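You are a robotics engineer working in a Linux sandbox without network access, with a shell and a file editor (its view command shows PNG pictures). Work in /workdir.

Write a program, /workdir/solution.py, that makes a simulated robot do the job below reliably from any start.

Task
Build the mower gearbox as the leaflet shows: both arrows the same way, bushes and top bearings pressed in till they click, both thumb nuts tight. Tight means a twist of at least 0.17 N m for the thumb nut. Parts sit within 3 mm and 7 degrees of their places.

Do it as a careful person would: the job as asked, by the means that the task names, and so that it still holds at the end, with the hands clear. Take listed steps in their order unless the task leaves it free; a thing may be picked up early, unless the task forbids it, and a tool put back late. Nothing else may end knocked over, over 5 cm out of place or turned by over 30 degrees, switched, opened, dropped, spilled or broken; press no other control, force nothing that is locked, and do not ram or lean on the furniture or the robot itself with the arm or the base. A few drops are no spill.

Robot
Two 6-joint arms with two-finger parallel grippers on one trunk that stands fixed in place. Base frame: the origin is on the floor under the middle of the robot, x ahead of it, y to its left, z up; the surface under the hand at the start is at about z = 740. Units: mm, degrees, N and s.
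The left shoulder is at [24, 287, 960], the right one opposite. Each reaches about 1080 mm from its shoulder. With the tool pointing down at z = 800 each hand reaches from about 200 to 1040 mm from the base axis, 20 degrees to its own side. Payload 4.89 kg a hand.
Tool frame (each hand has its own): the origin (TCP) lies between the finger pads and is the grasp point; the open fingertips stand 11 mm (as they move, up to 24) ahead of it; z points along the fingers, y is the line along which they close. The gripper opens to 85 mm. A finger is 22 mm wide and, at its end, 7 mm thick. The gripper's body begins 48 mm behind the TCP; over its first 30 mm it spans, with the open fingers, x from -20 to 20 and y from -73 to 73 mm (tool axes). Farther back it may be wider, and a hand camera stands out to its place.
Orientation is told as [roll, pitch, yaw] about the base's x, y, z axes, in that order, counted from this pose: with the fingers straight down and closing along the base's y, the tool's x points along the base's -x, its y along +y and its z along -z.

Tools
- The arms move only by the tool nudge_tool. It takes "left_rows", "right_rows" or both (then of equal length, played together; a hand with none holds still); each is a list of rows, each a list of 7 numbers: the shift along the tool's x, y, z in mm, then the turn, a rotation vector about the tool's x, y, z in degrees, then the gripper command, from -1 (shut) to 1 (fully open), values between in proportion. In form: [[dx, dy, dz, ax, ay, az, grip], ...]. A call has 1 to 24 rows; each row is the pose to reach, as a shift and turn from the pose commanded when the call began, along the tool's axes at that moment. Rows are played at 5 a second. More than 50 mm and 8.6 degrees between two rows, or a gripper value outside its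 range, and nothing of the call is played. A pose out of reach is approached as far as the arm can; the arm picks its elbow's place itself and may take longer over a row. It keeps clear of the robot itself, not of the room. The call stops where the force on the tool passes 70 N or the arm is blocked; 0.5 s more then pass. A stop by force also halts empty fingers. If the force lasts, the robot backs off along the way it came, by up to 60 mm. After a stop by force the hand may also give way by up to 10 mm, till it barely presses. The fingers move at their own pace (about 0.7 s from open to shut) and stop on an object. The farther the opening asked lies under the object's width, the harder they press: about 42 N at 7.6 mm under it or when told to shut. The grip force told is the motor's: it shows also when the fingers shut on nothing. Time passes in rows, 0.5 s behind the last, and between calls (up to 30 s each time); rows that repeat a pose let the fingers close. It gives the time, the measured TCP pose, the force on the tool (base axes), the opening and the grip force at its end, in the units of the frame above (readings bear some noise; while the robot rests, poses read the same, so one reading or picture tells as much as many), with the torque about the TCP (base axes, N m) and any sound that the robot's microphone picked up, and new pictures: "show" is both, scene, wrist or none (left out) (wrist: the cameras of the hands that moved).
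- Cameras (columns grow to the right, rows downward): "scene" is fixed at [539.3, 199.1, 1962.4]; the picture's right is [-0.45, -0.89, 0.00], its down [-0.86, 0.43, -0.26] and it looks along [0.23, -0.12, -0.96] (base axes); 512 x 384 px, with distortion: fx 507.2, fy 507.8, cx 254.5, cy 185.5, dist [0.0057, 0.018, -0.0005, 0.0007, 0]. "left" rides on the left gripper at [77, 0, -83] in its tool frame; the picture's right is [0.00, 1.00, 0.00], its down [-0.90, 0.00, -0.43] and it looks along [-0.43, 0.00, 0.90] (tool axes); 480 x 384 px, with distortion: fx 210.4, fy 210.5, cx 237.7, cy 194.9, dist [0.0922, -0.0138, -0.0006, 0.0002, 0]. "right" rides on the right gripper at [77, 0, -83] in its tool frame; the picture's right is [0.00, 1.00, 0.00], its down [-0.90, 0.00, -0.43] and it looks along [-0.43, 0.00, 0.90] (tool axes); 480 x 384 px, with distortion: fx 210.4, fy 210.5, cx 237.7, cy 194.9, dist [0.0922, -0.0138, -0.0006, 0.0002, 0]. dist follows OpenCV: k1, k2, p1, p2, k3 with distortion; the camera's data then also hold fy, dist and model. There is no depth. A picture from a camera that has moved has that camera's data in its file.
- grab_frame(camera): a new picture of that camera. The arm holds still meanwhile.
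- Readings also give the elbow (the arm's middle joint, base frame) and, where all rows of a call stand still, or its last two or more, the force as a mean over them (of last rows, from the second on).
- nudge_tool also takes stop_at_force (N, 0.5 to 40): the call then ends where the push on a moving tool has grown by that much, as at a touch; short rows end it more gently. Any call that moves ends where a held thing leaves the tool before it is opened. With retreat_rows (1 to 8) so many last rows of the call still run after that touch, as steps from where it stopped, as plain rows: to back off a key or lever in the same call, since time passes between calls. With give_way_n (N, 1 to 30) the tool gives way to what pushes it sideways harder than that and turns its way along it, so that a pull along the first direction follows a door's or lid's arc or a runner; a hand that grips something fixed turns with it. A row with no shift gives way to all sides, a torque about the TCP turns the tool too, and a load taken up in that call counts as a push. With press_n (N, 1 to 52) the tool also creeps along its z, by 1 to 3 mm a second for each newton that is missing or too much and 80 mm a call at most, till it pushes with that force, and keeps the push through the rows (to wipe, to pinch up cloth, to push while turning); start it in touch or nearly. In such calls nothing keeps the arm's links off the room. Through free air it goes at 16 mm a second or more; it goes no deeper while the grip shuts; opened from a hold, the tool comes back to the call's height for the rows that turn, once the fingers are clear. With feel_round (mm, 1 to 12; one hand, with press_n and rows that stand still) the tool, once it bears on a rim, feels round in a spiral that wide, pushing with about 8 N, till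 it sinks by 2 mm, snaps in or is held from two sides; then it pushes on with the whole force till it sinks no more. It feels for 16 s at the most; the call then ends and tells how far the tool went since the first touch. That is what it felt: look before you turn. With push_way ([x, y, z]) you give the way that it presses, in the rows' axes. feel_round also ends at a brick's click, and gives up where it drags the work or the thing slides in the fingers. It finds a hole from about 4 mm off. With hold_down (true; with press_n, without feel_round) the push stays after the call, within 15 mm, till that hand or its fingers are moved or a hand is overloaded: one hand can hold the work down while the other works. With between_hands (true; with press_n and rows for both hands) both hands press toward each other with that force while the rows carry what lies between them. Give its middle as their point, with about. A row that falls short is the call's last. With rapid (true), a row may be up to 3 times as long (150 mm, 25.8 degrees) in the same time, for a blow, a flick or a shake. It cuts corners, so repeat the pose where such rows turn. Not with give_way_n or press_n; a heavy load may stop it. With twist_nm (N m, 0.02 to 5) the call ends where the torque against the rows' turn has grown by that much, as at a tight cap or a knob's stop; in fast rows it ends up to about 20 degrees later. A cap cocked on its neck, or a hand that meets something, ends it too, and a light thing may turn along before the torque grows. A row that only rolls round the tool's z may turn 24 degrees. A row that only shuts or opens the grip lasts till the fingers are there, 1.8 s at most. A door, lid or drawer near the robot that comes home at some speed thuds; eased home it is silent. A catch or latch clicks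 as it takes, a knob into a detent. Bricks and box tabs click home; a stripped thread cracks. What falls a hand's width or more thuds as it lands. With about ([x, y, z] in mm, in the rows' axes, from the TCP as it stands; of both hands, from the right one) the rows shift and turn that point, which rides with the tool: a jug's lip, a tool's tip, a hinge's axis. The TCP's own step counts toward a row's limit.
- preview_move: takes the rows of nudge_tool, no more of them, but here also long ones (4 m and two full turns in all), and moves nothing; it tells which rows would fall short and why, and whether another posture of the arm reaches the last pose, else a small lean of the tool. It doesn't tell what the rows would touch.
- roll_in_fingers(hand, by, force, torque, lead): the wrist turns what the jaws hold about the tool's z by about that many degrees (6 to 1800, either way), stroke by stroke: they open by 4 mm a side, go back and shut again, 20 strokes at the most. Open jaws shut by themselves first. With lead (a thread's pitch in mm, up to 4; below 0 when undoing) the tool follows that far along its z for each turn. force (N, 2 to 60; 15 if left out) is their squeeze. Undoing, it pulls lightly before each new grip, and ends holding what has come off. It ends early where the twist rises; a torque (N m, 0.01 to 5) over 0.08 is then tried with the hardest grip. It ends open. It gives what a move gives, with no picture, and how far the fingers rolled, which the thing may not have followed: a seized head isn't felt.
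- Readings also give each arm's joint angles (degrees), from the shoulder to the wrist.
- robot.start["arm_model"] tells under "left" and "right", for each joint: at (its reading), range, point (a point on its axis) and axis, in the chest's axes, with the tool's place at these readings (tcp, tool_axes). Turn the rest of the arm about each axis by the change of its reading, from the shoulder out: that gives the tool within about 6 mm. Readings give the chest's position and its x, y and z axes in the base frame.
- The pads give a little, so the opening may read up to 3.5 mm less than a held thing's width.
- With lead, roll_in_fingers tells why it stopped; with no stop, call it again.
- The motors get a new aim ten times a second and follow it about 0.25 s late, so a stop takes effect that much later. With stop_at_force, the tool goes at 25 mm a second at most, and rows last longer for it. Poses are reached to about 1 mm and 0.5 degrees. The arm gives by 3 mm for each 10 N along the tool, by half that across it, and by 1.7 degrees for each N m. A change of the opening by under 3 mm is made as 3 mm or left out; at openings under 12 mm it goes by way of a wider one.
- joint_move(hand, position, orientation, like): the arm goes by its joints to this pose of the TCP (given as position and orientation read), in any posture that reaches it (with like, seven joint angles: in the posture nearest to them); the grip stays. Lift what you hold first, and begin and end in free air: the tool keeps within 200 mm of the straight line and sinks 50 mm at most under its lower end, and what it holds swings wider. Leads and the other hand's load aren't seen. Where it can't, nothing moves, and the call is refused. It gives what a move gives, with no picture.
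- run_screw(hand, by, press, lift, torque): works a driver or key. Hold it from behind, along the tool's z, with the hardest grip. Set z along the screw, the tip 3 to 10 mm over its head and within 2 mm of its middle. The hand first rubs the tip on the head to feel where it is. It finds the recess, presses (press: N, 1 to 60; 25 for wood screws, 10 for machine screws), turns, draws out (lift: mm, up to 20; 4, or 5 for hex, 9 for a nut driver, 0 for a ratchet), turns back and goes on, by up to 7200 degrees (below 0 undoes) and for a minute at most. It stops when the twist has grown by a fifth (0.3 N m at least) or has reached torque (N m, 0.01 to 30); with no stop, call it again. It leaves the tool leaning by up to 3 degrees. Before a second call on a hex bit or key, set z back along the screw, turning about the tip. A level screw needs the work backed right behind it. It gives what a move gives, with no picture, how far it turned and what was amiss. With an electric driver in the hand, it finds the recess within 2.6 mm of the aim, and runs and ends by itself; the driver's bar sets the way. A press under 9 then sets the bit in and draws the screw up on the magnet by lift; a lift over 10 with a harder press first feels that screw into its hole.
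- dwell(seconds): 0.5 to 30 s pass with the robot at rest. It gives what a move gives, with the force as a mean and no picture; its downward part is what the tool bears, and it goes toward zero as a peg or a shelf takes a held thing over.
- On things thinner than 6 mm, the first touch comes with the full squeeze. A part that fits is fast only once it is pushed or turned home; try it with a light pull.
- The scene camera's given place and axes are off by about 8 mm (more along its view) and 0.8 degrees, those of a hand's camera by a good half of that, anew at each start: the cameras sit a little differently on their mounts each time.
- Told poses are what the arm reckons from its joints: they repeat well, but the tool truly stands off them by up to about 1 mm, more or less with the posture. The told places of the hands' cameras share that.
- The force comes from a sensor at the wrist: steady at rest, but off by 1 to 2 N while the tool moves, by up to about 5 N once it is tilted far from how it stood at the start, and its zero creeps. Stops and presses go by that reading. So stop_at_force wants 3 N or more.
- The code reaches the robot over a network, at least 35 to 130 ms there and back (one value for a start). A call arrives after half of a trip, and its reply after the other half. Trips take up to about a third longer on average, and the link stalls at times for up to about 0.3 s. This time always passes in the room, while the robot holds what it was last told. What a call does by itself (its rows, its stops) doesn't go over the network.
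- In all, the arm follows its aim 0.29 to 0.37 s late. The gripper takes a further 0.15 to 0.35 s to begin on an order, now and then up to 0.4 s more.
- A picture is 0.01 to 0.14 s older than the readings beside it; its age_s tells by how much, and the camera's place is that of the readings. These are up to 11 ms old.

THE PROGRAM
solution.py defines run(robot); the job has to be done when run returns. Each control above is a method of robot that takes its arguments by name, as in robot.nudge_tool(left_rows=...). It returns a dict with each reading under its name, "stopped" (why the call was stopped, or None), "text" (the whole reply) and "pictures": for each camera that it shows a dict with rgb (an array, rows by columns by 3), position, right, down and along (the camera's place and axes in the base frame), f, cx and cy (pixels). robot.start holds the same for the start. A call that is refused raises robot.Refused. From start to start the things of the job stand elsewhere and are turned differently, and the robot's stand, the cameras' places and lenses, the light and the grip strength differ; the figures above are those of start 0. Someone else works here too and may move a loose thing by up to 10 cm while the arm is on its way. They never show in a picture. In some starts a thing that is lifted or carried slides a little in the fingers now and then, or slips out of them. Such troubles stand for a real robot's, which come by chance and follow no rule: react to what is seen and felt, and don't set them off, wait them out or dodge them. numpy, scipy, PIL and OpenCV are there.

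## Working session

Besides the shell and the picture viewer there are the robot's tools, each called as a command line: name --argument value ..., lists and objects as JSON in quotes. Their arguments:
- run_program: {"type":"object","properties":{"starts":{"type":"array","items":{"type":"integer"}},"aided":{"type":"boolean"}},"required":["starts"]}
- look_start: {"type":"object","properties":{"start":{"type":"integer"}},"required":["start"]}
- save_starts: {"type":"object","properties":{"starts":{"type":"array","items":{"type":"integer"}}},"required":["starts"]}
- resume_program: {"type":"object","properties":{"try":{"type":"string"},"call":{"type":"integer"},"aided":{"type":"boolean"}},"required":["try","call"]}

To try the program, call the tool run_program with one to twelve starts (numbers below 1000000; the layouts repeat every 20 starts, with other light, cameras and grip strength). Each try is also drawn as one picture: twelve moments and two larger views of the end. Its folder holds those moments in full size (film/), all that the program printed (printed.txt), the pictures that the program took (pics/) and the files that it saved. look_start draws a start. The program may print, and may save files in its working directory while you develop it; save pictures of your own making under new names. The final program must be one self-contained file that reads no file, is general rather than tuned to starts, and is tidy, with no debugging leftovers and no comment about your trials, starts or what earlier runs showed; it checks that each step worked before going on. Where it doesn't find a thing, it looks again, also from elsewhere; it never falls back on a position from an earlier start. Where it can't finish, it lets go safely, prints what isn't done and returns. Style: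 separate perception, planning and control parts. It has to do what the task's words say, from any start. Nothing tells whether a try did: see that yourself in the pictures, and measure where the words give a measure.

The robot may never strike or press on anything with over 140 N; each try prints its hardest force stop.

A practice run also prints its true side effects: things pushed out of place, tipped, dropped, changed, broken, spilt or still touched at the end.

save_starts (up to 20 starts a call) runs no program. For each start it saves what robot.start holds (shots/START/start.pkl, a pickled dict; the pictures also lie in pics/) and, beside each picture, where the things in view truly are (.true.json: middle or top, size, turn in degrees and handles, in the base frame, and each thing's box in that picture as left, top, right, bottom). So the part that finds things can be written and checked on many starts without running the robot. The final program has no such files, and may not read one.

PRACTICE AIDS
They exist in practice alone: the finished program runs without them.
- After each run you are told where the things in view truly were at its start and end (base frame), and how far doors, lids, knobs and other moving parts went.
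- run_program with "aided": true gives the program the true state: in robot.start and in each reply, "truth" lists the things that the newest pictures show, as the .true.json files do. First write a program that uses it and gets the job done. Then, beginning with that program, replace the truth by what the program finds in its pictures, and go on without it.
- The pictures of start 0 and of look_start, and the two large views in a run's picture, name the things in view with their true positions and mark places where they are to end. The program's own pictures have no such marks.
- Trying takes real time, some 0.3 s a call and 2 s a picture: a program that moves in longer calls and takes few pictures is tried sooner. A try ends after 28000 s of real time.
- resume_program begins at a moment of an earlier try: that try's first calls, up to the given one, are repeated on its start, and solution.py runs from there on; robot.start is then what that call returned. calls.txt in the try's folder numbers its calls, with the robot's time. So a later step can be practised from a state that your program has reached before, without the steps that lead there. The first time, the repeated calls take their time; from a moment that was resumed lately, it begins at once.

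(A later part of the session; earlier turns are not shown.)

```bash
cd /workdir; wc -l src/*.py dev/*.py; cat src/00_head.py src/05_kit.py src/10_view.py
```

```text
    64 src/00_head.py
   108 src/05_kit.py
   249 src/10_view.py
   230 src/12_base.py
   252 src/14_parts.py
   124 src/16_strays.py
    73 src/20_reach.py
   228 src/22_scene.py
   252 src/24_plans.py
    99 src/30_arm.py
   210 src/32_crew.py
   121 src/38_scout.py
   287 src/40_job.py
    31 dev/ba1.py
    31 dev/ba2.py
   112 dev/c1.py
    31 dev/c2.py
    29 dev/c3.py
    28 dev/d0.py
    11 dev/d1.py
     8 dev/d2.py
    16 dev/d3.py
    16 dev/d4.py
    12 dev/d5.py
    17 dev/d6.py
    20 dev/d7.py
     9 dev/d8.py
    45 dev/drop.py
    45 dev/f1.py
    32 dev/f2.py
    27 dev/f3.py
    17 dev/f4.py
    10 dev/f5.py
    20 dev/f6.py
    98 dev/log.py
    19 dev/m1.py
    35 dev/m2.py
    67 dev/mlib.py
    70 dev/mock.py
    18 dev/p1.py
    12 dev/p2.py
    17 dev/p3.py
    14 dev/p4.py
    18 dev/p5.py
    21 dev/p6.py
    43 dev/per.py
    25 dev/reach.py
    19 dev/s1.py
    10 dev/s2.py
    14 dev/t1.py
    10 dev/t2.py
    13 dev/t3.py
    39 dev/vw.py
    29 dev/x1.py
    48 dev/x2.py
    26 dev/x3.py
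    51 dev/xlib.py
  3580 total
"""Builds the mower gearbox of the leaflet with two arms.

The file has five parts: the kit's measures, perception, planning, control and the job itself.
Lengths are in mm, angles in degrees and forces in N, all in the robot's base frame.
"""
import itertools
import re
from dataclasses import dataclass, field, replace
from functools import cached_property, lru_cache, partial

import cv2
import numpy as np
from scipy.ndimage import gaussian_filter1d, maximum_filter
from scipy.optimize import least_squares, linear_sum_assignment
from scipy.spatial import cKDTree
from scipy.spatial.transform import Rotation

UP = np.array([0.0, 0.0, 1.0])
TOOL_DOWN = np.diag([-1.0, 1.0, -1.0])


def wrap(angle):
    return (angle + 180.0) % 360.0 - 180.0


def attitude(yaw, tilt=0.0):
    """The axes of a thing that is turned by yaw and whose top leans backwards by tilt."""
    (c, s, _), (ct, st, _) = heading(yaw), heading(tilt)
    return np.array([[c * ct, -s, -c * st], [s * ct, c, -s * st], [st, 0, ct]])


def heading(yaw):
    return np.array([np.cos(np.radians(yaw)), np.sin(np.radians(yaw)), 0.0])


def apart(a, b):
    """The level distance between two points."""
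    return float(np.hypot(a[0] - b[0], a[1] - b[1]))


@dataclass(frozen=True)
class Pose:
    """A tool pose whose fingers close along a level line.

    At yaw 0 the camera is on the robot's side. A tilt below 0 lifts the camera.
    """
    position: np.ndarray
    yaw: float = 0.0
    tilt: float = 0.0

    @cached_property
    def axes(self):
        return attitude(self.yaw, self.tilt) @ TOOL_DOWN

    def moved(self, shift):
        return replace(self, position=self.position + shift)

    def raised(self, height):
        return self.moved(height * UP)

    def at_height(self, z):
        return self.raised(z - self.position[2])


# ----------------------------------------------------------------------------------------------
# The kit. The base's and the cover's own frames lie under their middle hole, x along the arrow.
# ----------------------------------------------------------------------------------------------

BENCH_Z, BENCH_FRONT = 740.0, 595.0
HOLES = (43.125, 0.0, -43.125)
STUDS = (86.25, -98.25)
BODY_MIDDLE = -6.0
FLANGE_TOP, DECK_TOP, STUD_TOP = 7.0, 18.0, 87.0
COVER_SHOULDER, COVER_TOP = 44.0, 56.0
BASE_HALF, COVER_HALF, RACK_HALF = (122.0, 50.0), (106.0, 40.0), (62.0, 25.0)
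RACK_FLOOR, RACK_TOP, RACK_HOLES = 6.0, 28.0, (40.0, 0.0, -40.0)


@dataclass(frozen=True, eq=False)
class Shape:
    """A thing that the fingers can take. Heights count from its foot as it stands upright."""
    name: str
    tiers: tuple          # its cross-section, from below: bottom, top, radius
    grip_height: float    # where the fingertips end when they hold it by its top tier

    @property
    def height(self):
        return self.tiers[-1][1]

    @property
    def radius(self):
        return max(radius for _, _, radius in self.tiers)

    def depth(self, tilt):
        """How far its middle lies over its lowest point when it is so tilted."""
        cos, sin, _ = heading(tilt)
        return max(radius * abs(sin) + (self.height / 2 - z) * cos for bottom, top, radius in self.tiers for z in (bottom, top))

    def top(self, tilt):
        return self.depth(tilt) + self.depth(tilt + 180)


@dataclass(frozen=True, eq=False)
class Kind(Shape):
    """A kind of round part."""
    count: int
    metal: str
    face: tuple           # the inner and outer radius of its top face
    bore: tuple           # the bore's radius, and how far under the top it begins
    rests: tuple          # the tilts at which it can lie still
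    rims: tuple           # circular edges seen from above: height, radius
    lower_rims: tuple = ()
    cores: tuple = ()     # what is solid of its toothed or grooved tiers: bottom, top, radius
    toothed: bool = False

    @property
    def walls(self):
        """The tiers that are smooth cylinders."""
        return tuple(tier for tier in self.tiers if not any(tier[0] <= core[0] < tier[1] for core in self.cores))

    @property
    def alike_both_ways(self):
        return len(self.tiers) == 1


BASE = Shape('base', ((0, FLANGE_TOP, 50), (FLANGE_TOP, DECK_TOP, 40)), FLANGE_TOP + 2.5)
COVER = Shape('cover', ((0, COVER_SHOULDER, 40), (COVER_SHOULDER, COVER_TOP, 21)), COVER_SHOULDER + 2)
BUSH = Kind('bush', ((0, 10, 7.5), (10, 18, 11)), 10.5, 3, 'bronze', (6.7, 10.6), (5.4, 1.2), (0, 70, 90, 180),
            ((17.5, 11), (10, 11), (0.5, 7.5)))
DOWEL = Kind('dowel', ((0, 22, 6),), 13, 2, 'steel', (3.9, 5.4), (3.9, 0), (0, 90), ((21.1, 5.9), (0.7, 5.9)))
SPACER = Kind('spacer', ((0, 12, 9),), 4, 1, 'steel', (5.0, 9.0), (5.2, 0.5), (0, 90), ((12, 8.95), (0.8, 8.95)))
LARGE_GEAR = Kind('large gear', ((0, 9.7, 30), (9.7, 23, 11.1)), 13, 1, 'steel', (5.8, 10.2), (5.3, 0.5), (0, 90, 145, 180),
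                  ((22.2, 11.2), (9.7, 24.5)), ((0, 24.5),), ((0, 9.7, 24.5),), True)
DOUBLE_GEAR = Kind('double gear', ((0, 12, 17), (12, 21.6, 30), (21.6, 32, 11.1)), 23.5, 1, 'brass', (5.5, 10.1), (5.35, 0.5),
                   (0, 43, 90, 151, 180), ((31.2, 11.2), (21.6, 24.6)), ((12, 24.6), (0, 11)), ((12, 21.6, 24.6), (0, 12, 11)), True)
SMALL_GEAR = Kind('small gear', ((0, 10, 17), (10, 20, 11.1)), 11.5, 1, 'steel', (5.5, 10.5), (5.4, 0.4), (0, 90, 120, 180),
                  ((19.3, 11.1),), ((0, 11),), ((0, 10, 11),), True)
NUT = Kind('thumb nut', ((0, 14, 11.9),), 4, 2, 'brass', (5.3, 11.1), (4.4, 1.0), (0, 90), ((13.2, 11.9), (0.7, 11.9)))
BEARING = Kind('top bearing', ((0, 8, 9), (8, 16, 12.4)), 8.5, 3, 'steel', (5.6, 9.1), (5.5, 0), (0, 66, 90, 180),
               ((16, 9.3), (14.5, 12.5), (8, 12.5), (0.5, 9)))
PULLEY = Kind('pulley', ((0, 14, 25), (14, 23, 11)), 15.5, 1, 'steel', (5.2, 11.0), (5.2, 0), (0, 90, 147, 180),
              ((23, 11), (14, 11), (14, 25), (2, 25)), (), ((12.5, 14, 25), (0, 2, 25), (2, 12.5, 19)))
SHORT_SHAFT = Kind('short shaft', ((0, 74, 5),), 56, 2, 'steel', (0, 3.9), (), (0, 58, 68, 90), ((74, 3.9), (1.1, 5)))
LONG_SHAFT = Kind('long shaft', ((0, 94, 5),), 76, 1, 'steel', (0, 3.9), (), (0, 58, 72, 90), ((94, 3.9), (1.1, 5)))
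SHAFTS = (LONG_SHAFT, SHORT_SHAFT)
RINGS = (BUSH, DOWEL, SPACER, LARGE_GEAR, DOUBLE_GEAR, SMALL_GEAR, NUT, BEARING, PULLEY)


@dataclass(frozen=True, eq=False)
class Seat:
    """Where a part belongs, along the base. Heights are those of its foot over the bench."""
    kind: Shape
    along: float
    height: float
    entries: tuple        # where it meets a hole or a pin on its way down
    teeth: float = 0.0    # where its teeth meet those of its neighbour
    snaps: bool = False


BUSH_SEATS = [Seat(BUSH, along, 8, (DECK_TOP,), snaps=True) for along in HOLES]
DOWEL_SEATS = [Seat(DOWEL, along, 7, (STUD_TOP, DECK_TOP)) for along in STUDS]
SHAFT_SEATS = [Seat(kind, along, 7, (26,)) for kind, along in zip((LONG_SHAFT, SHORT_SHAFT, SHORT_SHAFT), HOLES)]
GEAR_SEATS = [Seat(SPACER, HOLES[0], 26, (101,)), Seat(LARGE_GEAR, HOLES[2], 26, (81,)),
              Seat(DOUBLE_GEAR, HOLES[1], 26, (81,), teeth=35.7), Seat(SMALL_GEAR, HOLES[0], 38, (101,), teeth=47.7)]
COVER_SEAT = Seat(COVER, BODY_MIDDLE, DECK_TOP, (101, STUD_TOP, 29))
NUT_SEATS = [Seat(NUT, along, 74, (STUD_TOP,)) for along in STUDS]
BEARING_SEATS = [Seat(BEARING, along, 66, (top, 74), snaps=True) for along, top in zip(HOLES, (101, 81, 81))]
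PULLEY_SEAT = Seat(PULLEY, HOLES[0], 82, (101,))
SEATS = BUSH_SEATS + DOWEL_SEATS + SHAFT_SEATS + GEAR_SEATS + NUT_SEATS + BEARING_SEATS + [PULLEY_SEAT]
THREAD_START, THREAD_PITCH = 81.4, 1.25


# ----------------------------------------------------------------------------------------------
# Perception: pictures and outlines
# ----------------------------------------------------------------------------------------------

def fingertip_lead(opening):
    """How far the fingertips stand ahead of the TCP."""
    return float(np.interp(opening, [0, 12, 21, 32, 42.5, 53, 64, 75, 85], [24.1, 24.4, 24.3, 23.7, 22.5, 20.7, 18.1, 14.9, 11.0]))


def hand_boxes(opening):
    """The hand as boxes (x, y and z spans in the tool frame); the last three lie behind the camera."""
    tip, gap = fingertip_lead(opening), opening / 2
    finger = [((-11, 11), (gap, gap + 7.5), (tip - 7, tip)),
              ((-11, 11), (gap, gap + 13.5), (tip - 38, tip - 7)),
              ((-19, 19), (gap, gap + 32), (tip - 56, tip - 38)),
              ((-20, 20), (14, max(gap + 32, 66)), (-90, tip - 56))]
    mirrored = [(x, (-y[1], -y[0]), z) for x, y, z in finger]
    return finger + mirrored + [((-20, 20), (-26, 26), (-100, -48)), ((60, 98), (-14, 14), (-118, -76)),
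                                ((-58, -28), (-20, 20), (-118, -78)), ((-40, 40), (-40, 40), (-200, -98))]


class Camera:
    """A hand camera with what has been learnt about it: its true mount and its colour cast."""

    def __init__(self):
        self.error = np.zeros(6)
        self.wood = np.zeros(2)
        self.told_mounts = []

    def told_mount(self):
        places, axes = zip(*self.told_mounts)
        return np.mean(places, 0), Rotation.from_matrix(np.array(axes)).mean().as_matrix()


class View:
    """One picture of a hand camera, with the pose of the tool that carried it."""

    def __init__(self, picture, camera, tool_place, tool_axes, opening):
        self.camera, self.opening = camera, opening
        self.rgb = np.asarray(picture['rgb'])
        self.told_place = np.array(picture['position'], float)
        self.told_axes = Rotation.from_matrix(np.array([picture['right'], picture['down'], picture['along']]).T).as_matrix()
        self.focus = np.array([picture['f'], picture.get('fy', picture['f'])])
        self.centre = np.array([picture['cx'], picture['cy']])
        self.lens = np.array(picture.get('dist', np.zeros(5)), float)
        camera.told_mounts.append((tool_axes.T @ (self.told_place - tool_place), tool_axes.T @ self.told_axes))
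        place, axes = camera.told_mount()
        self.tool_axes = self.told_axes @ axes.T
        self.tool_place = self.told_place - self.tool_axes @ place
        self.mount(camera.error)

    def mount(self, error):
        """Sets the camera off its told pose by a shift and a turn in its own axes."""
        self.eye = self.told_place + self.told_axes @ error[:3]
        self.axes = self.told_axes @ Rotation.from_rotvec(error[3:], degrees=True).as_matrix()

    def project(self, points):
        local = (points - self.eye) @ self.axes
        depth = np.maximum(local[..., 2], 1.0)
        x, y = np.clip(local[..., 0] / depth, -1.6, 1.6), np.clip(local[..., 1] / depth, -1.6, 1.6)
        k1, k2, p1, p2, k3 = self.lens
        r = x * x + y * y
        gain = 1 + r * (k1 + r * (k2 + r * k3)) + 2 * (p1 * y + p2 * x)
        return np.stack([x * gain + p2 * r, y * gain + p1 * r], -1) * self.focus + self.centre

    def on_level(self, pixels, z):
        """Where the rays through these pixels meet the level z."""
        matrix = np.array([[self.focus[0], 0, self.centre[0]], [0, self.focus[1], self.centre[1]], [0, 0, 1]])
        flat = cv2.undistortPoints(np.asarray(pixels, float).reshape(-1, 1, 2), matrix, self.lens)[:, 0]
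        rays = np.c_[flat, np.ones(len(flat))] @ self.axes.T
        return self.eye + rays * ((z - self.eye[2]) / np.minimum(rays[:, 2], -1e-3))[:, None]

    @staticmethod
    def sample(image, pixels, method=cv2.INTER_LINEAR):
        flat = pixels.reshape(-1, 2).astype(np.float32)
        width = min(len(flat) + 1, 4096)
        grid = np.concatenate([flat, np.zeros((width - len(flat) % width, 2), np.float32)]).reshape(-1, width, 2)
        values = cv2.remap(image, grid, None, method).reshape(-1, *image.shape[2:])
        return values[:len(flat)].reshape(*pixels.shape[:-1], *image.shape[2:])

    def tones(self):
        """The picture on a scale where equal steps are about equally visible."""
        return np.log(self.rgb.astype(np.float32) + 25)

    @cached_property
    def smooth(self):
        return cv2.GaussianBlur(self.rgb, (0, 0), 0.7)

    def hues(self, pixels):
        """How much redder and how much bluer than the bench's wood the picture is at these pixels."""
        logs = np.log(self.sample(self.smooth, pixels).astype(np.float32) + 6)
        return logs[..., ::2] - logs[..., 1:2] - self.camera.wood

    @cached_property
    def mask(self):
        """255 where the picture shows neither the hand nor its own border."""
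        mask = np.zeros(self.rgb.shape[:2], np.uint8)
        mask[5:-3, 3:-3] = 255
        for box in hand_boxes(self.opening)[:-3]:
            corners = np.array(list(itertools.product(*box))) @ self.tool_axes.T + self.tool_place
            cv2.fillConvexPoly(mask, cv2.convexHull(np.round(self.project(corners)).astype(np.int32)), 0)
        return cv2.erode(mask, np.ones((3, 3), np.uint8))

    def clear(self, pixels):
        return self.sample(self.mask, pixels) > 230

    def sees(self, points):
        return self.clear(self.project(points))


@lru_cache(maxsize=46)
def picture_edges(view, blur):
    """A picture's edge field, in thousandths to save memory."""
    return (1000 * edge_field(view.tones(), blur) * (view.mask > 0)[..., None]).astype(np.int16)


def edge_field(tones, blur):
    """Per pixel, the way towards the brighter side and the doubled angle across any edge of colour."""
    smooth = cv2.GaussianBlur(tones, (0, 0), blur)
    gx, gy = (cv2.Scharr(smooth, -1, *order) / 32 for order in ((1, 0), (0, 1)))
    faint = (0.03 / np.hypot(blur, 0.7)) ** 2
    xx, xy, yy = (gx * gx).mean(2), (gx * gy).mean(2), (gy * gy).mean(2)
    gx, gy = gx.mean(2), gy.mean(2)
    size, energy = np.sqrt(gx * gx + gy * gy + faint), xx + yy + faint
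    return np.dstack([gx / size, gy / size, (xx - yy) / energy, 2 * xy / energy]).astype(np.float32)


@dataclass
class Outline:
    """Points on a thing's edges with their tangents.

    Sign 1 means that the tangent's right side is the brighter one, -1 the darker one, 0 either.
    """
    points: np.ndarray
    tangents: np.ndarray
    signs: np.ndarray

    @staticmethod
    def circle(centre, radius, sign=0, count=28):
        angles = (np.arange(count) + 0.5) * 2 * np.pi / count
        out = np.c_[np.cos(angles), np.sin(angles), 0 * angles]
        return Outline(np.array(centre) + radius * out, np.cross(UP, out), np.full(count, sign))

    @staticmethod
    def line(start, end, sign=0, spacing=4.0):
        start, way = np.array(start, float), np.subtract(end, start)
        count = max(1, round(np.linalg.norm(way) / spacing))
        steps = (np.arange(count)[:, None] + 0.5) / count
        return Outline(start + steps * way, np.tile(way / np.linalg.norm(way), (count, 1)), np.full(count, sign))

    @staticmethod
    def polygon(corners, z, sign=0, spacing=4.0):
        return Outline.join([Outline.line((*a, z), (*b, z), sign, spacing) for a, b in zip(corners, corners[1:] + corners[:1])])

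    @staticmethod
    def join(outlines):
        return Outline(*(np.concatenate([getattr(o, name) for o in outlines]) for name in ('points', 'tangents', 'signs')))

    def only(self, chosen):
        return Outline(self.points[chosen], self.tangents[chosen], self.signs[chosen])

    def placed(self, place, axes=np.eye(3)):
        return Outline(self.points @ axes.T + place, self.tangents @ axes.T, self.signs)

    def in_picture(self, view):
        """The outline's pixels, and their unit normals towards the tangents' right side."""
        pixels = view.project(self.points)
        along = view.project(self.points + 0.1 * self.tangents) - pixels
        return pixels, np.c_[-along[:, 1], along[:, 0]] / np.maximum(np.linalg.norm(along, axis=1, keepdims=True), 1e-9)


def match(view, outline, shifts, blur):
    """For each shift of the outline, the sum of its points' agreement with the picture's edges (each up to 1)."""
    _, normals = outline.in_picture(view)
    nx, ny = normals.T
    either = outline.signs == 0
    weights = np.c_[nx * outline.signs, ny * outline.signs, (nx * nx - ny * ny) * either, 2 * nx * ny * either]
    pixels = view.project(outline.points + np.asarray(shifts)[:, None])
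    return view.sample(picture_edges(view, blur), pixels).reshape(len(pixels), -1) @ weights.ravel() / 1000


def level_grid(half, step):
    """Level shifts that fill a square."""
    line = np.arange(-round(half / step), round(half / step) + 1) * step
    return np.stack(np.broadcast_arrays(line[:, None], line[None], 0.0), -1).reshape(-1, 3)


def trace(view, outline, reach):
    """Finds the picture's edges next to an outline: their pixels, their normals and which were found."""
    pixels, normals = outline.in_picture(view)
    steps = np.arange(-reach - 1.75, reach + 1.8, 0.25)
    profile = view.sample(view.rgb.astype(np.float32), pixels[:, None] + steps[:, None] * normals[:, None], cv2.INTER_CUBIC)
    slope = 4 * gaussian_filter1d(profile, 2.0, axis=1, order=1, mode='nearest')[:, 6:-6]
    signs = outline.signs[:, None]
    strength = np.where(signs == 0, np.sqrt((slope ** 2).mean(2)), slope.mean(2) * signs)
    peaks = (strength[:, 1:-1] >= strength[:, :-2]) & (strength[:, 1:-1] >= strength[:, 2:])
    best = (peaks * strength[:, 1:-1] * np.exp(-0.5 * (steps[7:-7] / reach) ** 2)).argmax(1)
    rows = np.arange(len(best))
    before, top, after = (strength[rows, best + k] for k in range(3))
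    offset = steps[7:-7][best] + 0.125 * (before - after) / np.minimum(before - 2 * top + after, -1e-6)
    found = peaks[rows, best] & (top > 3.5) & view.clear(pixels)
    return pixels + np.where(found, offset, 0)[:, None] * normals, normals, found


@dataclass
class Fit:
    values: np.ndarray
    share: float
    count: int
    doubt: np.ndarray


def fit_outline(views, outline_for, pose_of, start, slack, reaches=(2.0, 1.25)):
    """Moves an outline onto the edges of pictures.

    outline_for(view, values) gives the thing's visible outline in its own frame, pose_of(values) its place
    and axes, and slack how far each value may be off its start. The fit tells which share of the outline lies on edges.
    """
    start = values = np.array(start, float)
    for reach in reaches:
        traced, visible = [], 0
        for view in views:
            outline = outline_for(view, values)
            placed = outline.placed(*pose_of(values))
            pixels, normals, found = trace(view, placed, reach)
            traced.append((view, outline.points[found], pixels[found], normals[found]))
            visible += view.sees(placed.points).sum()

        def misses(trial):
            place, axes = pose_of(trial)
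            off = [((view.project(points @ axes.T + place) - pixels) * normals).sum(1) for view, points, pixels, normals in traced]
            return np.concatenate(off + [0.3 * (trial - start) / slack])

        result = least_squares(misses, values, loss=soft_loss(len(start)), f_scale=0.3 * reach, x_scale='jac', max_nfev=15)
        values = result.x
    hits = int((np.abs(result.fun[:-len(start)]) < 0.6).sum())
    doubt = 0.3 * np.sqrt(np.diag(np.linalg.pinv(result.jac.T @ result.jac)))
    return Fit(values, hits / max(visible, 1), hits, doubt)


def soft_loss(plain):
    """A loss that shrugs off stray edges, but is a plain square for the last terms."""
    def loss(squares):
        rho = np.array([np.log1p(squares), 1 / (1 + squares), np.zeros_like(squares)])
        rho[0, -plain:], rho[1, -plain:] = squares[-plain:], 1
        return rho
    return loss
```

```bash
cd /workdir; cat src/14_parts.py src/16_strays.py
```

```text
# ----------------------------------------------------------------------------------------------
# Perception: the round parts
# ----------------------------------------------------------------------------------------------

HUES = {'steel': np.linspace((-0.3, 0.45), (-0.1, 0.24), 12),
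        'bronze': np.linspace((0.38, -0.35), (-0.14, 0.1), 24),
        'brass': np.r_[np.linspace((0.12, -0.66), (-0.14, -0.33), 12), np.linspace((-0.14, -0.33), (-0.29, 0.08), 12)]}


def hidden_by_tiers(points, eye, tiers):
    """Which points lie behind a stack of cylinders on the z axis."""
    ray = eye - points
    rise = np.where(np.abs(ray[:, 2]) < 1e-6, 1e-6, ray[:, 2])
    closest = -(points[:, :2] * ray[:, :2]).sum(1) / np.maximum((ray[:, :2] ** 2).sum(1), 1e-9)
    hidden = np.zeros(len(points), bool)
    for bottom, top, radius in tiers:
        ends = np.clip(np.sort([(bottom + 0.2 - points[:, 2]) / rise, (top - 0.2 - points[:, 2]) / rise], 0), 0, 1)
        nearest = points[:, :2] + np.clip(closest, *ends)[:, None] * ray[:, :2]
        hidden |= (ends[1] > ends[0]) & (np.linalg.norm(nearest, axis=1) < radius - 0.1)
    return hidden


def part_outline(kind, eye):
    """A part's edges as seen from eye, in its own frame: the origin at its foot, z along its axis."""
    def rim(z, radius, sign=0):
        return Outline.circle((0, 0, z), radius, sign, int(np.clip(3.2 * radius, 20, 48)))

    edges = [rim(z, radius) for z, radius in kind.rims + kind.lower_rims * bool(eye[2] < kind.height)]
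    off_axis, towards = np.hypot(eye[0], eye[1]), np.degrees(np.arctan2(eye[1], eye[0]))
    slant = off_axis / np.linalg.norm(eye - kind.height / 2 * UP)
    for bottom, top, radius in kind.walls:
        if off_axis > 1.5 * radius and (top - bottom) * slant > 2.5:
            for side in (-1, 1):
                foot = radius * heading(towards + side * np.degrees(np.arccos(radius / off_axis)))
                edges.append(Outline.line(foot + (bottom + 0.5) * UP, foot + (top - 0.5) * UP, 0, 2.0 / slant))
    for bottom, top, radius in kind.cores * kind.toothed:
        teeth = rim(top if eye[2] > top else bottom, radius + 3)
        edges.append(replace(teeth, tangents=np.cross(teeth.tangents, UP)))
    outline = Outline.join(edges)
    solids = [(bottom + 0.5, top - 0.8, radius - 0.1) for bottom, top, radius in kind.walls] + list(kind.cores)
    outline = outline.only(~hidden_by_tiers(outline.points, eye, solids))
    if kind.bore and not -0.3 * off_axis < eye[2] < kind.height + 0.3 * off_axis:
        radius, mouth = kind.bore
        outline = Outline.join([outline, rim(kind.height - mouth, radius, 1) if eye[2] > 0 else rim(mouth, radius, -1)])
    return outline


def face_outline(kind):
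    """The edges of a part's top face, which are its sharpest ones."""
    return Outline.join([Outline.circle((0, 0, kind.height), radius, sign) for radius, sign in zip(kind.face, (1, 0)) if radius])


def locate_part(view, kind, guess, spread):
    """Finds an upright part within so many mm of a guess at its foot. Gives the foot, or None."""
    face = face_outline(kind)
    for blur, step in ((1.5, 1.0), (0.8, 0.4)):
        shifts = level_grid(spread, step)
        guess, spread = guess + shifts[match(view, face.placed(guess), shifts, blur).argmax()], 1.6
    fit = fit_outline([view], lambda *_: face, lambda values: (np.r_[values, guess[2]], np.eye(3)), guess[:2], [3, 3], (1.25, 1.0))
    foot = np.r_[fit.values, guess[2]]
    return foot if fit.share > 0.35 and match(view, face.placed(foot), np.zeros((1, 3)), 0.8)[0] > 0.5 * len(face.points) else None


class Overhead:
    """A picture laid out on a level, one cell to the mm, where circles on that level can be searched for."""

    def __init__(self, view, z):
        half = round(1.15 * (view.eye[2] - z))
        line = np.arange(-half, half + 1.0)
        self.points = np.stack(np.broadcast_arrays(view.eye[0] + line[:, None], view.eye[1] + line[None], z), -1)
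        self.pixels = view.project(self.points)
        self.edges = edge_field(view.sample(view.tones(), self.pixels), 0.8) * view.clear(self.pixels)[..., None]

    def circles(self, radius, dark=False):
        """Per cell, how much the picture shows a circle round it (up to 1), or else a dark disc."""
        line = np.arange(-int(radius) - 2, int(radius) + 3.0)
        x, y = np.meshgrid(line, line)
        band, angle = np.exp(-0.5 * ((np.hypot(x, y) - radius) / 0.6) ** 2), np.arctan2(y, x) * (1 if dark else 2)
        kernels = [(band * wave(angle) / band.sum()).astype(np.float32) for wave in (np.cos, np.sin)]
        return sum(cv2.filter2D(self.edges[..., k + 2 * (not dark)], -1, kernel) for k, kernel in enumerate(kernels))

    def peaks(self, scores, least):
        chosen = (scores == maximum_filter(scores, 9)) & (scores > least)
        return list(zip(scores[chosen], self.points[chosen]))


@dataclass(eq=False)
class Part:
    """A part as it stands or lies. Its foot is the point under its middle, as low as its lowest point."""
    kind: Kind
    foot: np.ndarray
    yaw: float = 0.0
    tilt: float = 0.0

    @property
    def axes(self):
        return attitude(self.yaw, self.tilt)

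    @property
    def middle(self):
        return self.foot + self.kind.depth(self.tilt) * UP

    @property
    def origin(self):
        return self.middle - self.kind.height / 2 * self.axes[:, 2]

    def outline(self, eye):
        axes, origin = self.axes, self.origin
        return part_outline(self.kind, (eye - origin) @ axes).placed(origin, axes)

    def become(self, other):
        self.foot, self.yaw, self.tilt = other.foot, other.yaw, other.tilt


@dataclass
class Sighting:
    """How well a part explains the pictures."""
    part: Part
    agreement: float
    score: float


def looks_like(views, points, metal):
    """A score for the points being of this metal. Glints wash colours out, so the warmest picture counts."""
    warmest = min((np.median(view.hues(view.project(points)), 0) for view in views), key=lambda hue: hue[1])
    return max(10 - 130 * np.linalg.norm(HUES[metal] - warmest, axis=1).min(), -16)


def level_faces(kind):
    """Circles on those upper faces of a part that are wide enough to show its colour: height, radius."""
    top = [(kind.height, np.mean(kind.face))] * (kind is not DOWEL)
    return top + [(z, 20) for _, z, radius in kind.tiers if radius >= 25]


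def views_on(views, point, count):
    """The nearest views that show a point."""
    return sorted((view for view in views if view.sees(point + level_grid(6, 6)).mean() > 0.7), key=lambda view: apart(view.eye, point))[:count]


def try_shifts(views, part, shifts, blur):
    """The shift of a part that suits the pictures' edges best."""
    outlines = [part.outline(view.eye) for view in views]
    sums = sum(match(view, outline, shifts, blur) for view, outline in zip(views, outlines))
    visible = sum(view.sees(outline.points).sum() for view, outline in zip(views, outlines))
    return Sighting(replace(part, foot=part.foot + shifts[sums.argmax()]), sums.max() / max(visible, 1), (sums.max() - 0.42 * visible) / len(views))


def judge(views, part):
    """Tries an upright part within 3 mm of its place, by its edges and its colour."""
    views = views_on(views, part.foot + part.kind.height * UP, 4)
    if not views:
        return Sighting(part, 0.0, -100.0)
    sighting = try_shifts(views, part, level_grid(3, 1.0), 0.8)
    for z, radius in level_faces(part.kind):
        sighting.score += looks_like(views, Outline.circle(sighting.part.foot + z * UP, radius).points, part.kind.metal)
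    return sighting


def overlap(a, b):
    return apart(a.foot, b.foot) < a.kind.radius + b.kind.radius - 3


def find_rings(views):
    """Searches pictures for upright parts by their dark bores. Gives, for each place, a sighting of every kind."""
    spots = []
    for view in views:
        level = Overhead(view, BENCH_Z + 18)
        wide = level.circles(5.3, True) + np.max([level.circles(radius) for radius in (9, 11, 12)], 0)
        narrow = level.circles(3.9, True) + np.maximum(level.circles(6.2), level.circles(12))
        spots += [(score, point, view) for score, point in level.peaks(np.maximum(wide, narrow), 1.25)]
    places, tried = [], []
    for _, point, view in sorted(spots, key=lambda spot: -spot[0]):
        if all(apart(point, other) > 8 for other in tried):
            tried.append(point)
            tops = [view.on_level(view.project(point), BENCH_Z + kind.height - kind.bore[1])[0] for kind in RINGS]
            sightings = [judge(views, Part(kind, np.r_[top[:2], BENCH_Z])) for kind, top in zip(RINGS, tops)]
            places.append(sorted(sightings, key=lambda sighting: -sighting.score))
    found = []
    for place in sorted(places, key=lambda place: -place[0].score):
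        best = place[0]
        if best.agreement > 0.45 and best.score > 12 and not any(overlap(best.part, other[0].part) for other in found):
            found.append(place)
    return found


def identify(places, kinds):
    """Shares the places out among the kinds that are wanted, one for each entry. Gives the sightings that hold up."""
    if not places or not kinds:
        return []
    table = [[next(sighting for sighting in place if sighting.part.kind is kind) for kind in kinds] for place in places]
    rows, columns = linear_sum_assignment([[max(sighting.score, 0) for sighting in row] for row in table], maximize=True)
    chosen = [(table[row][column], places[row][0]) for row, column in zip(rows, columns)]
    return [sighting for sighting, best in chosen if sighting.agreement > 0.45 and sighting.score > max(8, best.score - 25)]


def rack_outline(_eye):
    a, b = RACK_HALF
    return Outline.join([Outline.polygon([(-a, -b), (a, -b), (a, b), (-a, b)], RACK_TOP)] + [Outline.circle((x, 0, RACK_TOP), 6.3, count=12) for x in RACK_HOLES])


def find_rack(views):
    """Searches pictures for the block with the three shafts. Gives its frame, x towards the long shaft, or None."""
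    tops = np.array([(x, 0, RACK_FLOOR + seat.kind.height) for x, seat in zip(RACK_HOLES, SHAFT_SEATS)])

    def grey_tops(near, points):
        """How grey the least grey of the three tops is, for each set of them."""
        pixels = [view.project(points) for view in near]
        seen = np.array([view.clear(each) for view, each in zip(near, pixels)])
        grey = np.array([shine(view.hues(each)) for view, each in zip(near, pixels)])
        return ((grey * seen).sum(0) / np.maximum(seen.sum(0), 1)).min(-1)

    found = []
    for spot in Chart(views, shine, BENCH_Z + tops[1, 2], 5).peaks(12):
        near = best_views(views, spot + RACK_TOP * UP, 6)
        frames = [Frame(spot, yaw) for yaw in np.arange(0.0, 360.0, 3.0)]
        greys = grey_tops(near, np.array([tops @ frame.axes.T + spot for frame in frames])) if near else [0]
        if max(greys) > 0.15:
            frame, fit = locate_body(near[:3], rack_outline, frames[np.argmax(greys)], 5.0, 4.0)
            if fit.share > 0.6:
                turned = [Frame(np.r_[frame.place[:2], BENCH_Z], frame.yaw + turn) for turn in (0, 180)]
                found += [(fit.share + grey_tops(near, tops @ each.axes.T + each.place), each) for each in turned]
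    return max(found, key=lambda pair: pair[0])[1] if found else None


def find_leaflet(views, base):
    """Gives the ends of the leaflet's lower edge, the right one first, or None."""
    chart = Chart(views, greyness, BENCH_Z)
    cells = np.stack(np.broadcast_arrays(chart.XS[:, None], chart.YS[None], BENCH_Z), -1)
    on_base = (np.abs(base.local(cells)[..., :2] - [BODY_MIDDLE, 0]) < [135, 62]).all(-1)
    paper = (chart.values > 0.5) & (cells[..., 0] > 940) & (np.abs(cells[..., 1]) < 640) & ~on_base
    count, labels, stats, _ = cv2.connectedComponentsWithStats(cv2.morphologyEx(paper.astype(np.uint8), cv2.MORPH_OPEN, np.ones((3, 3), np.uint8)))
    if count < 2 or stats[1:, cv2.CC_STAT_AREA].max() < 400:
        return None
    hull = cv2.convexHull(chart.places(labels == 1 + stats[1:, cv2.CC_STAT_AREA].argmax()).astype(np.float32))[:, 0].astype(float)
    hull = cv2.approxPolyDP(hull.astype(np.float32), 4.0, True)[:, 0].astype(float)
    left, right = max(zip(hull, np.roll(hull, -1, 0)), key=lambda edge: edge[0][1] - edge[1][1])
    return np.r_[right, BENCH_Z], np.r_[left, BENCH_Z]


def gearbox_outline(eye, filled, covered):
    """The edges of the gearbox as far as it is built, in the base's frame."""
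    taken = {seat.along for seat in filled if (seat.height > DECK_TOP + COVER_SHOULDER) == covered and seat.kind.bore}
    edges = [base_outline(eye, taken, covered)]
    if covered:
        edges.append(cover_outline(eye - DECK_TOP * UP, taken).placed(DECK_TOP * UP))
    for along in taken:
        seat = max((seat for seat in filled if seat.along == along and seat.kind.bore), key=lambda seat: seat.height)
        if seat.kind in (BUSH, DOWEL, NUT, BEARING):
            edges.append(face_outline(seat.kind).placed(np.array([along, 0, seat.height])))
    return Outline.join(edges)


# ----------------------------------------------------------------------------------------------
# Perception: parts that have been dropped or moved
# ----------------------------------------------------------------------------------------------

TINTS = {'steel': (-0.45, 0.89), 'bronze': (0.73, -0.68), 'brass': (0.0, -1.0)}


class Ground:
    """Where a stray part can be: on the bench or on what stands there, or upright in one of its perches."""

    def __init__(self, supports, perches, others):
        self.heights, self.tree = np.r_[supports[:, 2], BENCH_Z], cKDTree(supports[:, :2])
        self.perches, self.others = perches, others

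    def under(self, points):
        nearest = self.tree.query(points[:, :2], 8, distance_upper_bound=5.0)[1]
        return np.c_[points[:, :2], self.heights[nearest].max(1)]

    def free(self, part):
        return all(np.linalg.norm(part.middle - other.middle) > 9 for other in self.others)


def tint(metal, hues):
    """How far colours are off the wood's, towards a metal's: from about 0 to 1."""
    return np.clip(hues @ np.float32(TINTS[metal]) / 0.35, -0.3, 1)


@lru_cache(maxsize=8)
def picture_tint(view, metal):
    return tint(metal, view.hues(np.indices(view.rgb.shape[1::-1]).T).astype(np.float32))


@lru_cache
def tier_corners(kind):
    return [np.concatenate([Outline.circle((0, 0, z), radius, count=20).points for z in (bottom, top)]) for bottom, top, radius in kind.cores + kind.walls]


def stands_out(view, part, shifts):
    """For each shift of a part, how well its silhouette matches a patch of its colour in the picture (up to 1)."""
    axes, origin, middle = part.axes, part.origin, part.middle
    hulls = [view.project(corners @ axes.T + origin) for corners in tier_corners(part.kind)]
    margin = 2 + round(4 * view.focus[0] / np.linalg.norm(middle - view.eye))
    corner = np.floor(np.min(hulls, (0, 1))) - margin
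    size = np.ceil(np.max(hulls, (0, 1)) - corner).astype(int) + margin + 1
    cover = np.zeros(size[::-1] * 3, np.uint8)
    for hull in hulls:
        cv2.fillConvexPoly(cover, cv2.convexHull(np.round(3 * (hull - corner) + 1).astype(np.int32)), 255)
    cover = cv2.GaussianBlur(cv2.resize(cover, size, interpolation=cv2.INTER_AREA), (0, 0), 1.0)
    cells = np.argwhere(cv2.distanceTransform((cover < 128).view(np.uint8), cv2.DIST_L2, 3).T < margin)
    cells = cells[view.clear(cells + corner)][::1 + len(cells) * len(shifts) // 100000]
    inside = cover.T[tuple(cells.T)] / 255
    if (inside > 0.5).sum() < 8:
        return np.zeros(len(shifts))
    pixels = cells + corner + (view.project(middle + shifts) - view.project(middle))[:, None]
    tints = view.sample(picture_tint(view, part.kind.metal), pixels)
    return tints @ (inside - inside.mean()) / len(inside) / np.sqrt((inside.var() + 1e-6) * (tints.var(1) + 0.02))


def weigh(views, part, shifts, blur):
    """The shift of a part that suits the pictures best, by its edges and its silhouette alike."""
    edges, count = 0.0, 1
    for view in views:
        outline = part.outline(view.eye)
        edges, count = edges + match(view, outline, shifts, blur), count + view.sees(outline.points).sum()
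    scores = edges / count + np.mean([stands_out(view, part, shifts) for view in views], 0)
    return Sighting(replace(part, foot=part.foot + shifts[scores.argmax()]), edges[scores.argmax()] / count, scores.max())


def ways_to_lie(kind):
    step = min(20.0, 600.0 / kind.height)
    return [(yaw, tilt) for tilt in kind.rests
            for yaw in np.arange(0, 360 - 180 * (kind.alike_both_ways and tilt == 90) if tilt % 180 else 1, step)]


def settle(views, part):
    """Brings a part's place, and its tilt unless it stands, to where they suit the pictures best."""
    kind = part.kind
    angle = 60 / (kind.height + kind.radius)
    for step in (2.0, 1.0, 1.0, 0.5):
        turns, rises = ([(0, 0), (2, 0), (-2, 0), (0, 1), (0, -1)], (-0.5, 0, 0.5)) if part.tilt % 180 else ([(0, 0)], (0,))
        trials = [Part(kind, part.middle - kind.depth(part.tilt + tilt) * UP, part.yaw + yaw, part.tilt + tilt) for yaw, tilt in np.multiply(turns, angle * step)]
        shifts = np.concatenate([level_grid(step, step / 2) + rise * step * UP for rise in rises])
        best = max((weigh(views, trial, shifts, 0.8) for trial in trials), key=lambda sighting: sighting.score)
        part = best.part
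    return best


def best_sighting(views, kind, feet, ground, count):
    """The part that suits the pictures best among all that can lie on these feet, or None."""
    middle = feet.mean(0)
    views = views_on(views, middle + 10 * UP, 4)
    if not views:
        return None
    sightings = [weigh(views, Part(kind, middle, *way), feet - middle, 1.5) for way in ways_to_lie(kind)]
    sightings += [weigh(views, part, level_grid(1, 1.0), 1.5) for part in ground.perches if apart(part.foot, middle) < np.ptp(feet[:, 0])]
    chosen = []
    for sighting in sorted(sightings, key=lambda sighting: -sighting.score):
        part = sighting.part
        if len(chosen) < count and ground.free(part):
            if all(part.axes[:, 2] @ other.axes[:, 2] < 0.9 or np.linalg.norm(other.foot - part.foot) > 6 for other in chosen):
                chosen.append(part)
    return max((settle(views, part) for part in chosen), key=lambda sighting: sighting.score, default=None)


def find_strays(views, kind, last, ground):
    """Searches pictures for a part that was last known to be at a place. Gives the likeliest sightings first."""
    level = BENCH_Z + min(kind.radius, kind.height / 2)
    specks = Chart(views, partial(tint, kind.metal), level, 7 + 2 * int(kind.radius / 3)).peaks(60)
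    specks = [speck for speck in specks if all(apart(speck, other.foot) > other.kind.radius + 3 for other in ground.others)]
    tiles = [speck + level_grid(6 + max(kind.radius, kind.height / 2) / 2, 2.0) for speck in specks[:14]]
    tiles += [last + shift + level_grid(18, 2.0) for shift in level_grid(36, 36)]
    sightings = [best_sighting(views, kind, ground.under(tile), ground, 1) for tile in tiles]
    found = []
    for sighting in sorted(filter(None, sightings), key=lambda sighting: -sighting.score):
        if sighting.score > 0.6 and all(apart(sighting.part.foot, other.part.foot) > 10 for other in found):
            found.append(sighting)
    return found


def examine(views, guess, ground):
    """Tells from close pictures how a part lies near a guess. Gives the part, or None if it is not there."""
    return best_sighting(views, guess.kind, ground.under(guess.foot + level_grid(9, 1.5)), ground, 4)
```

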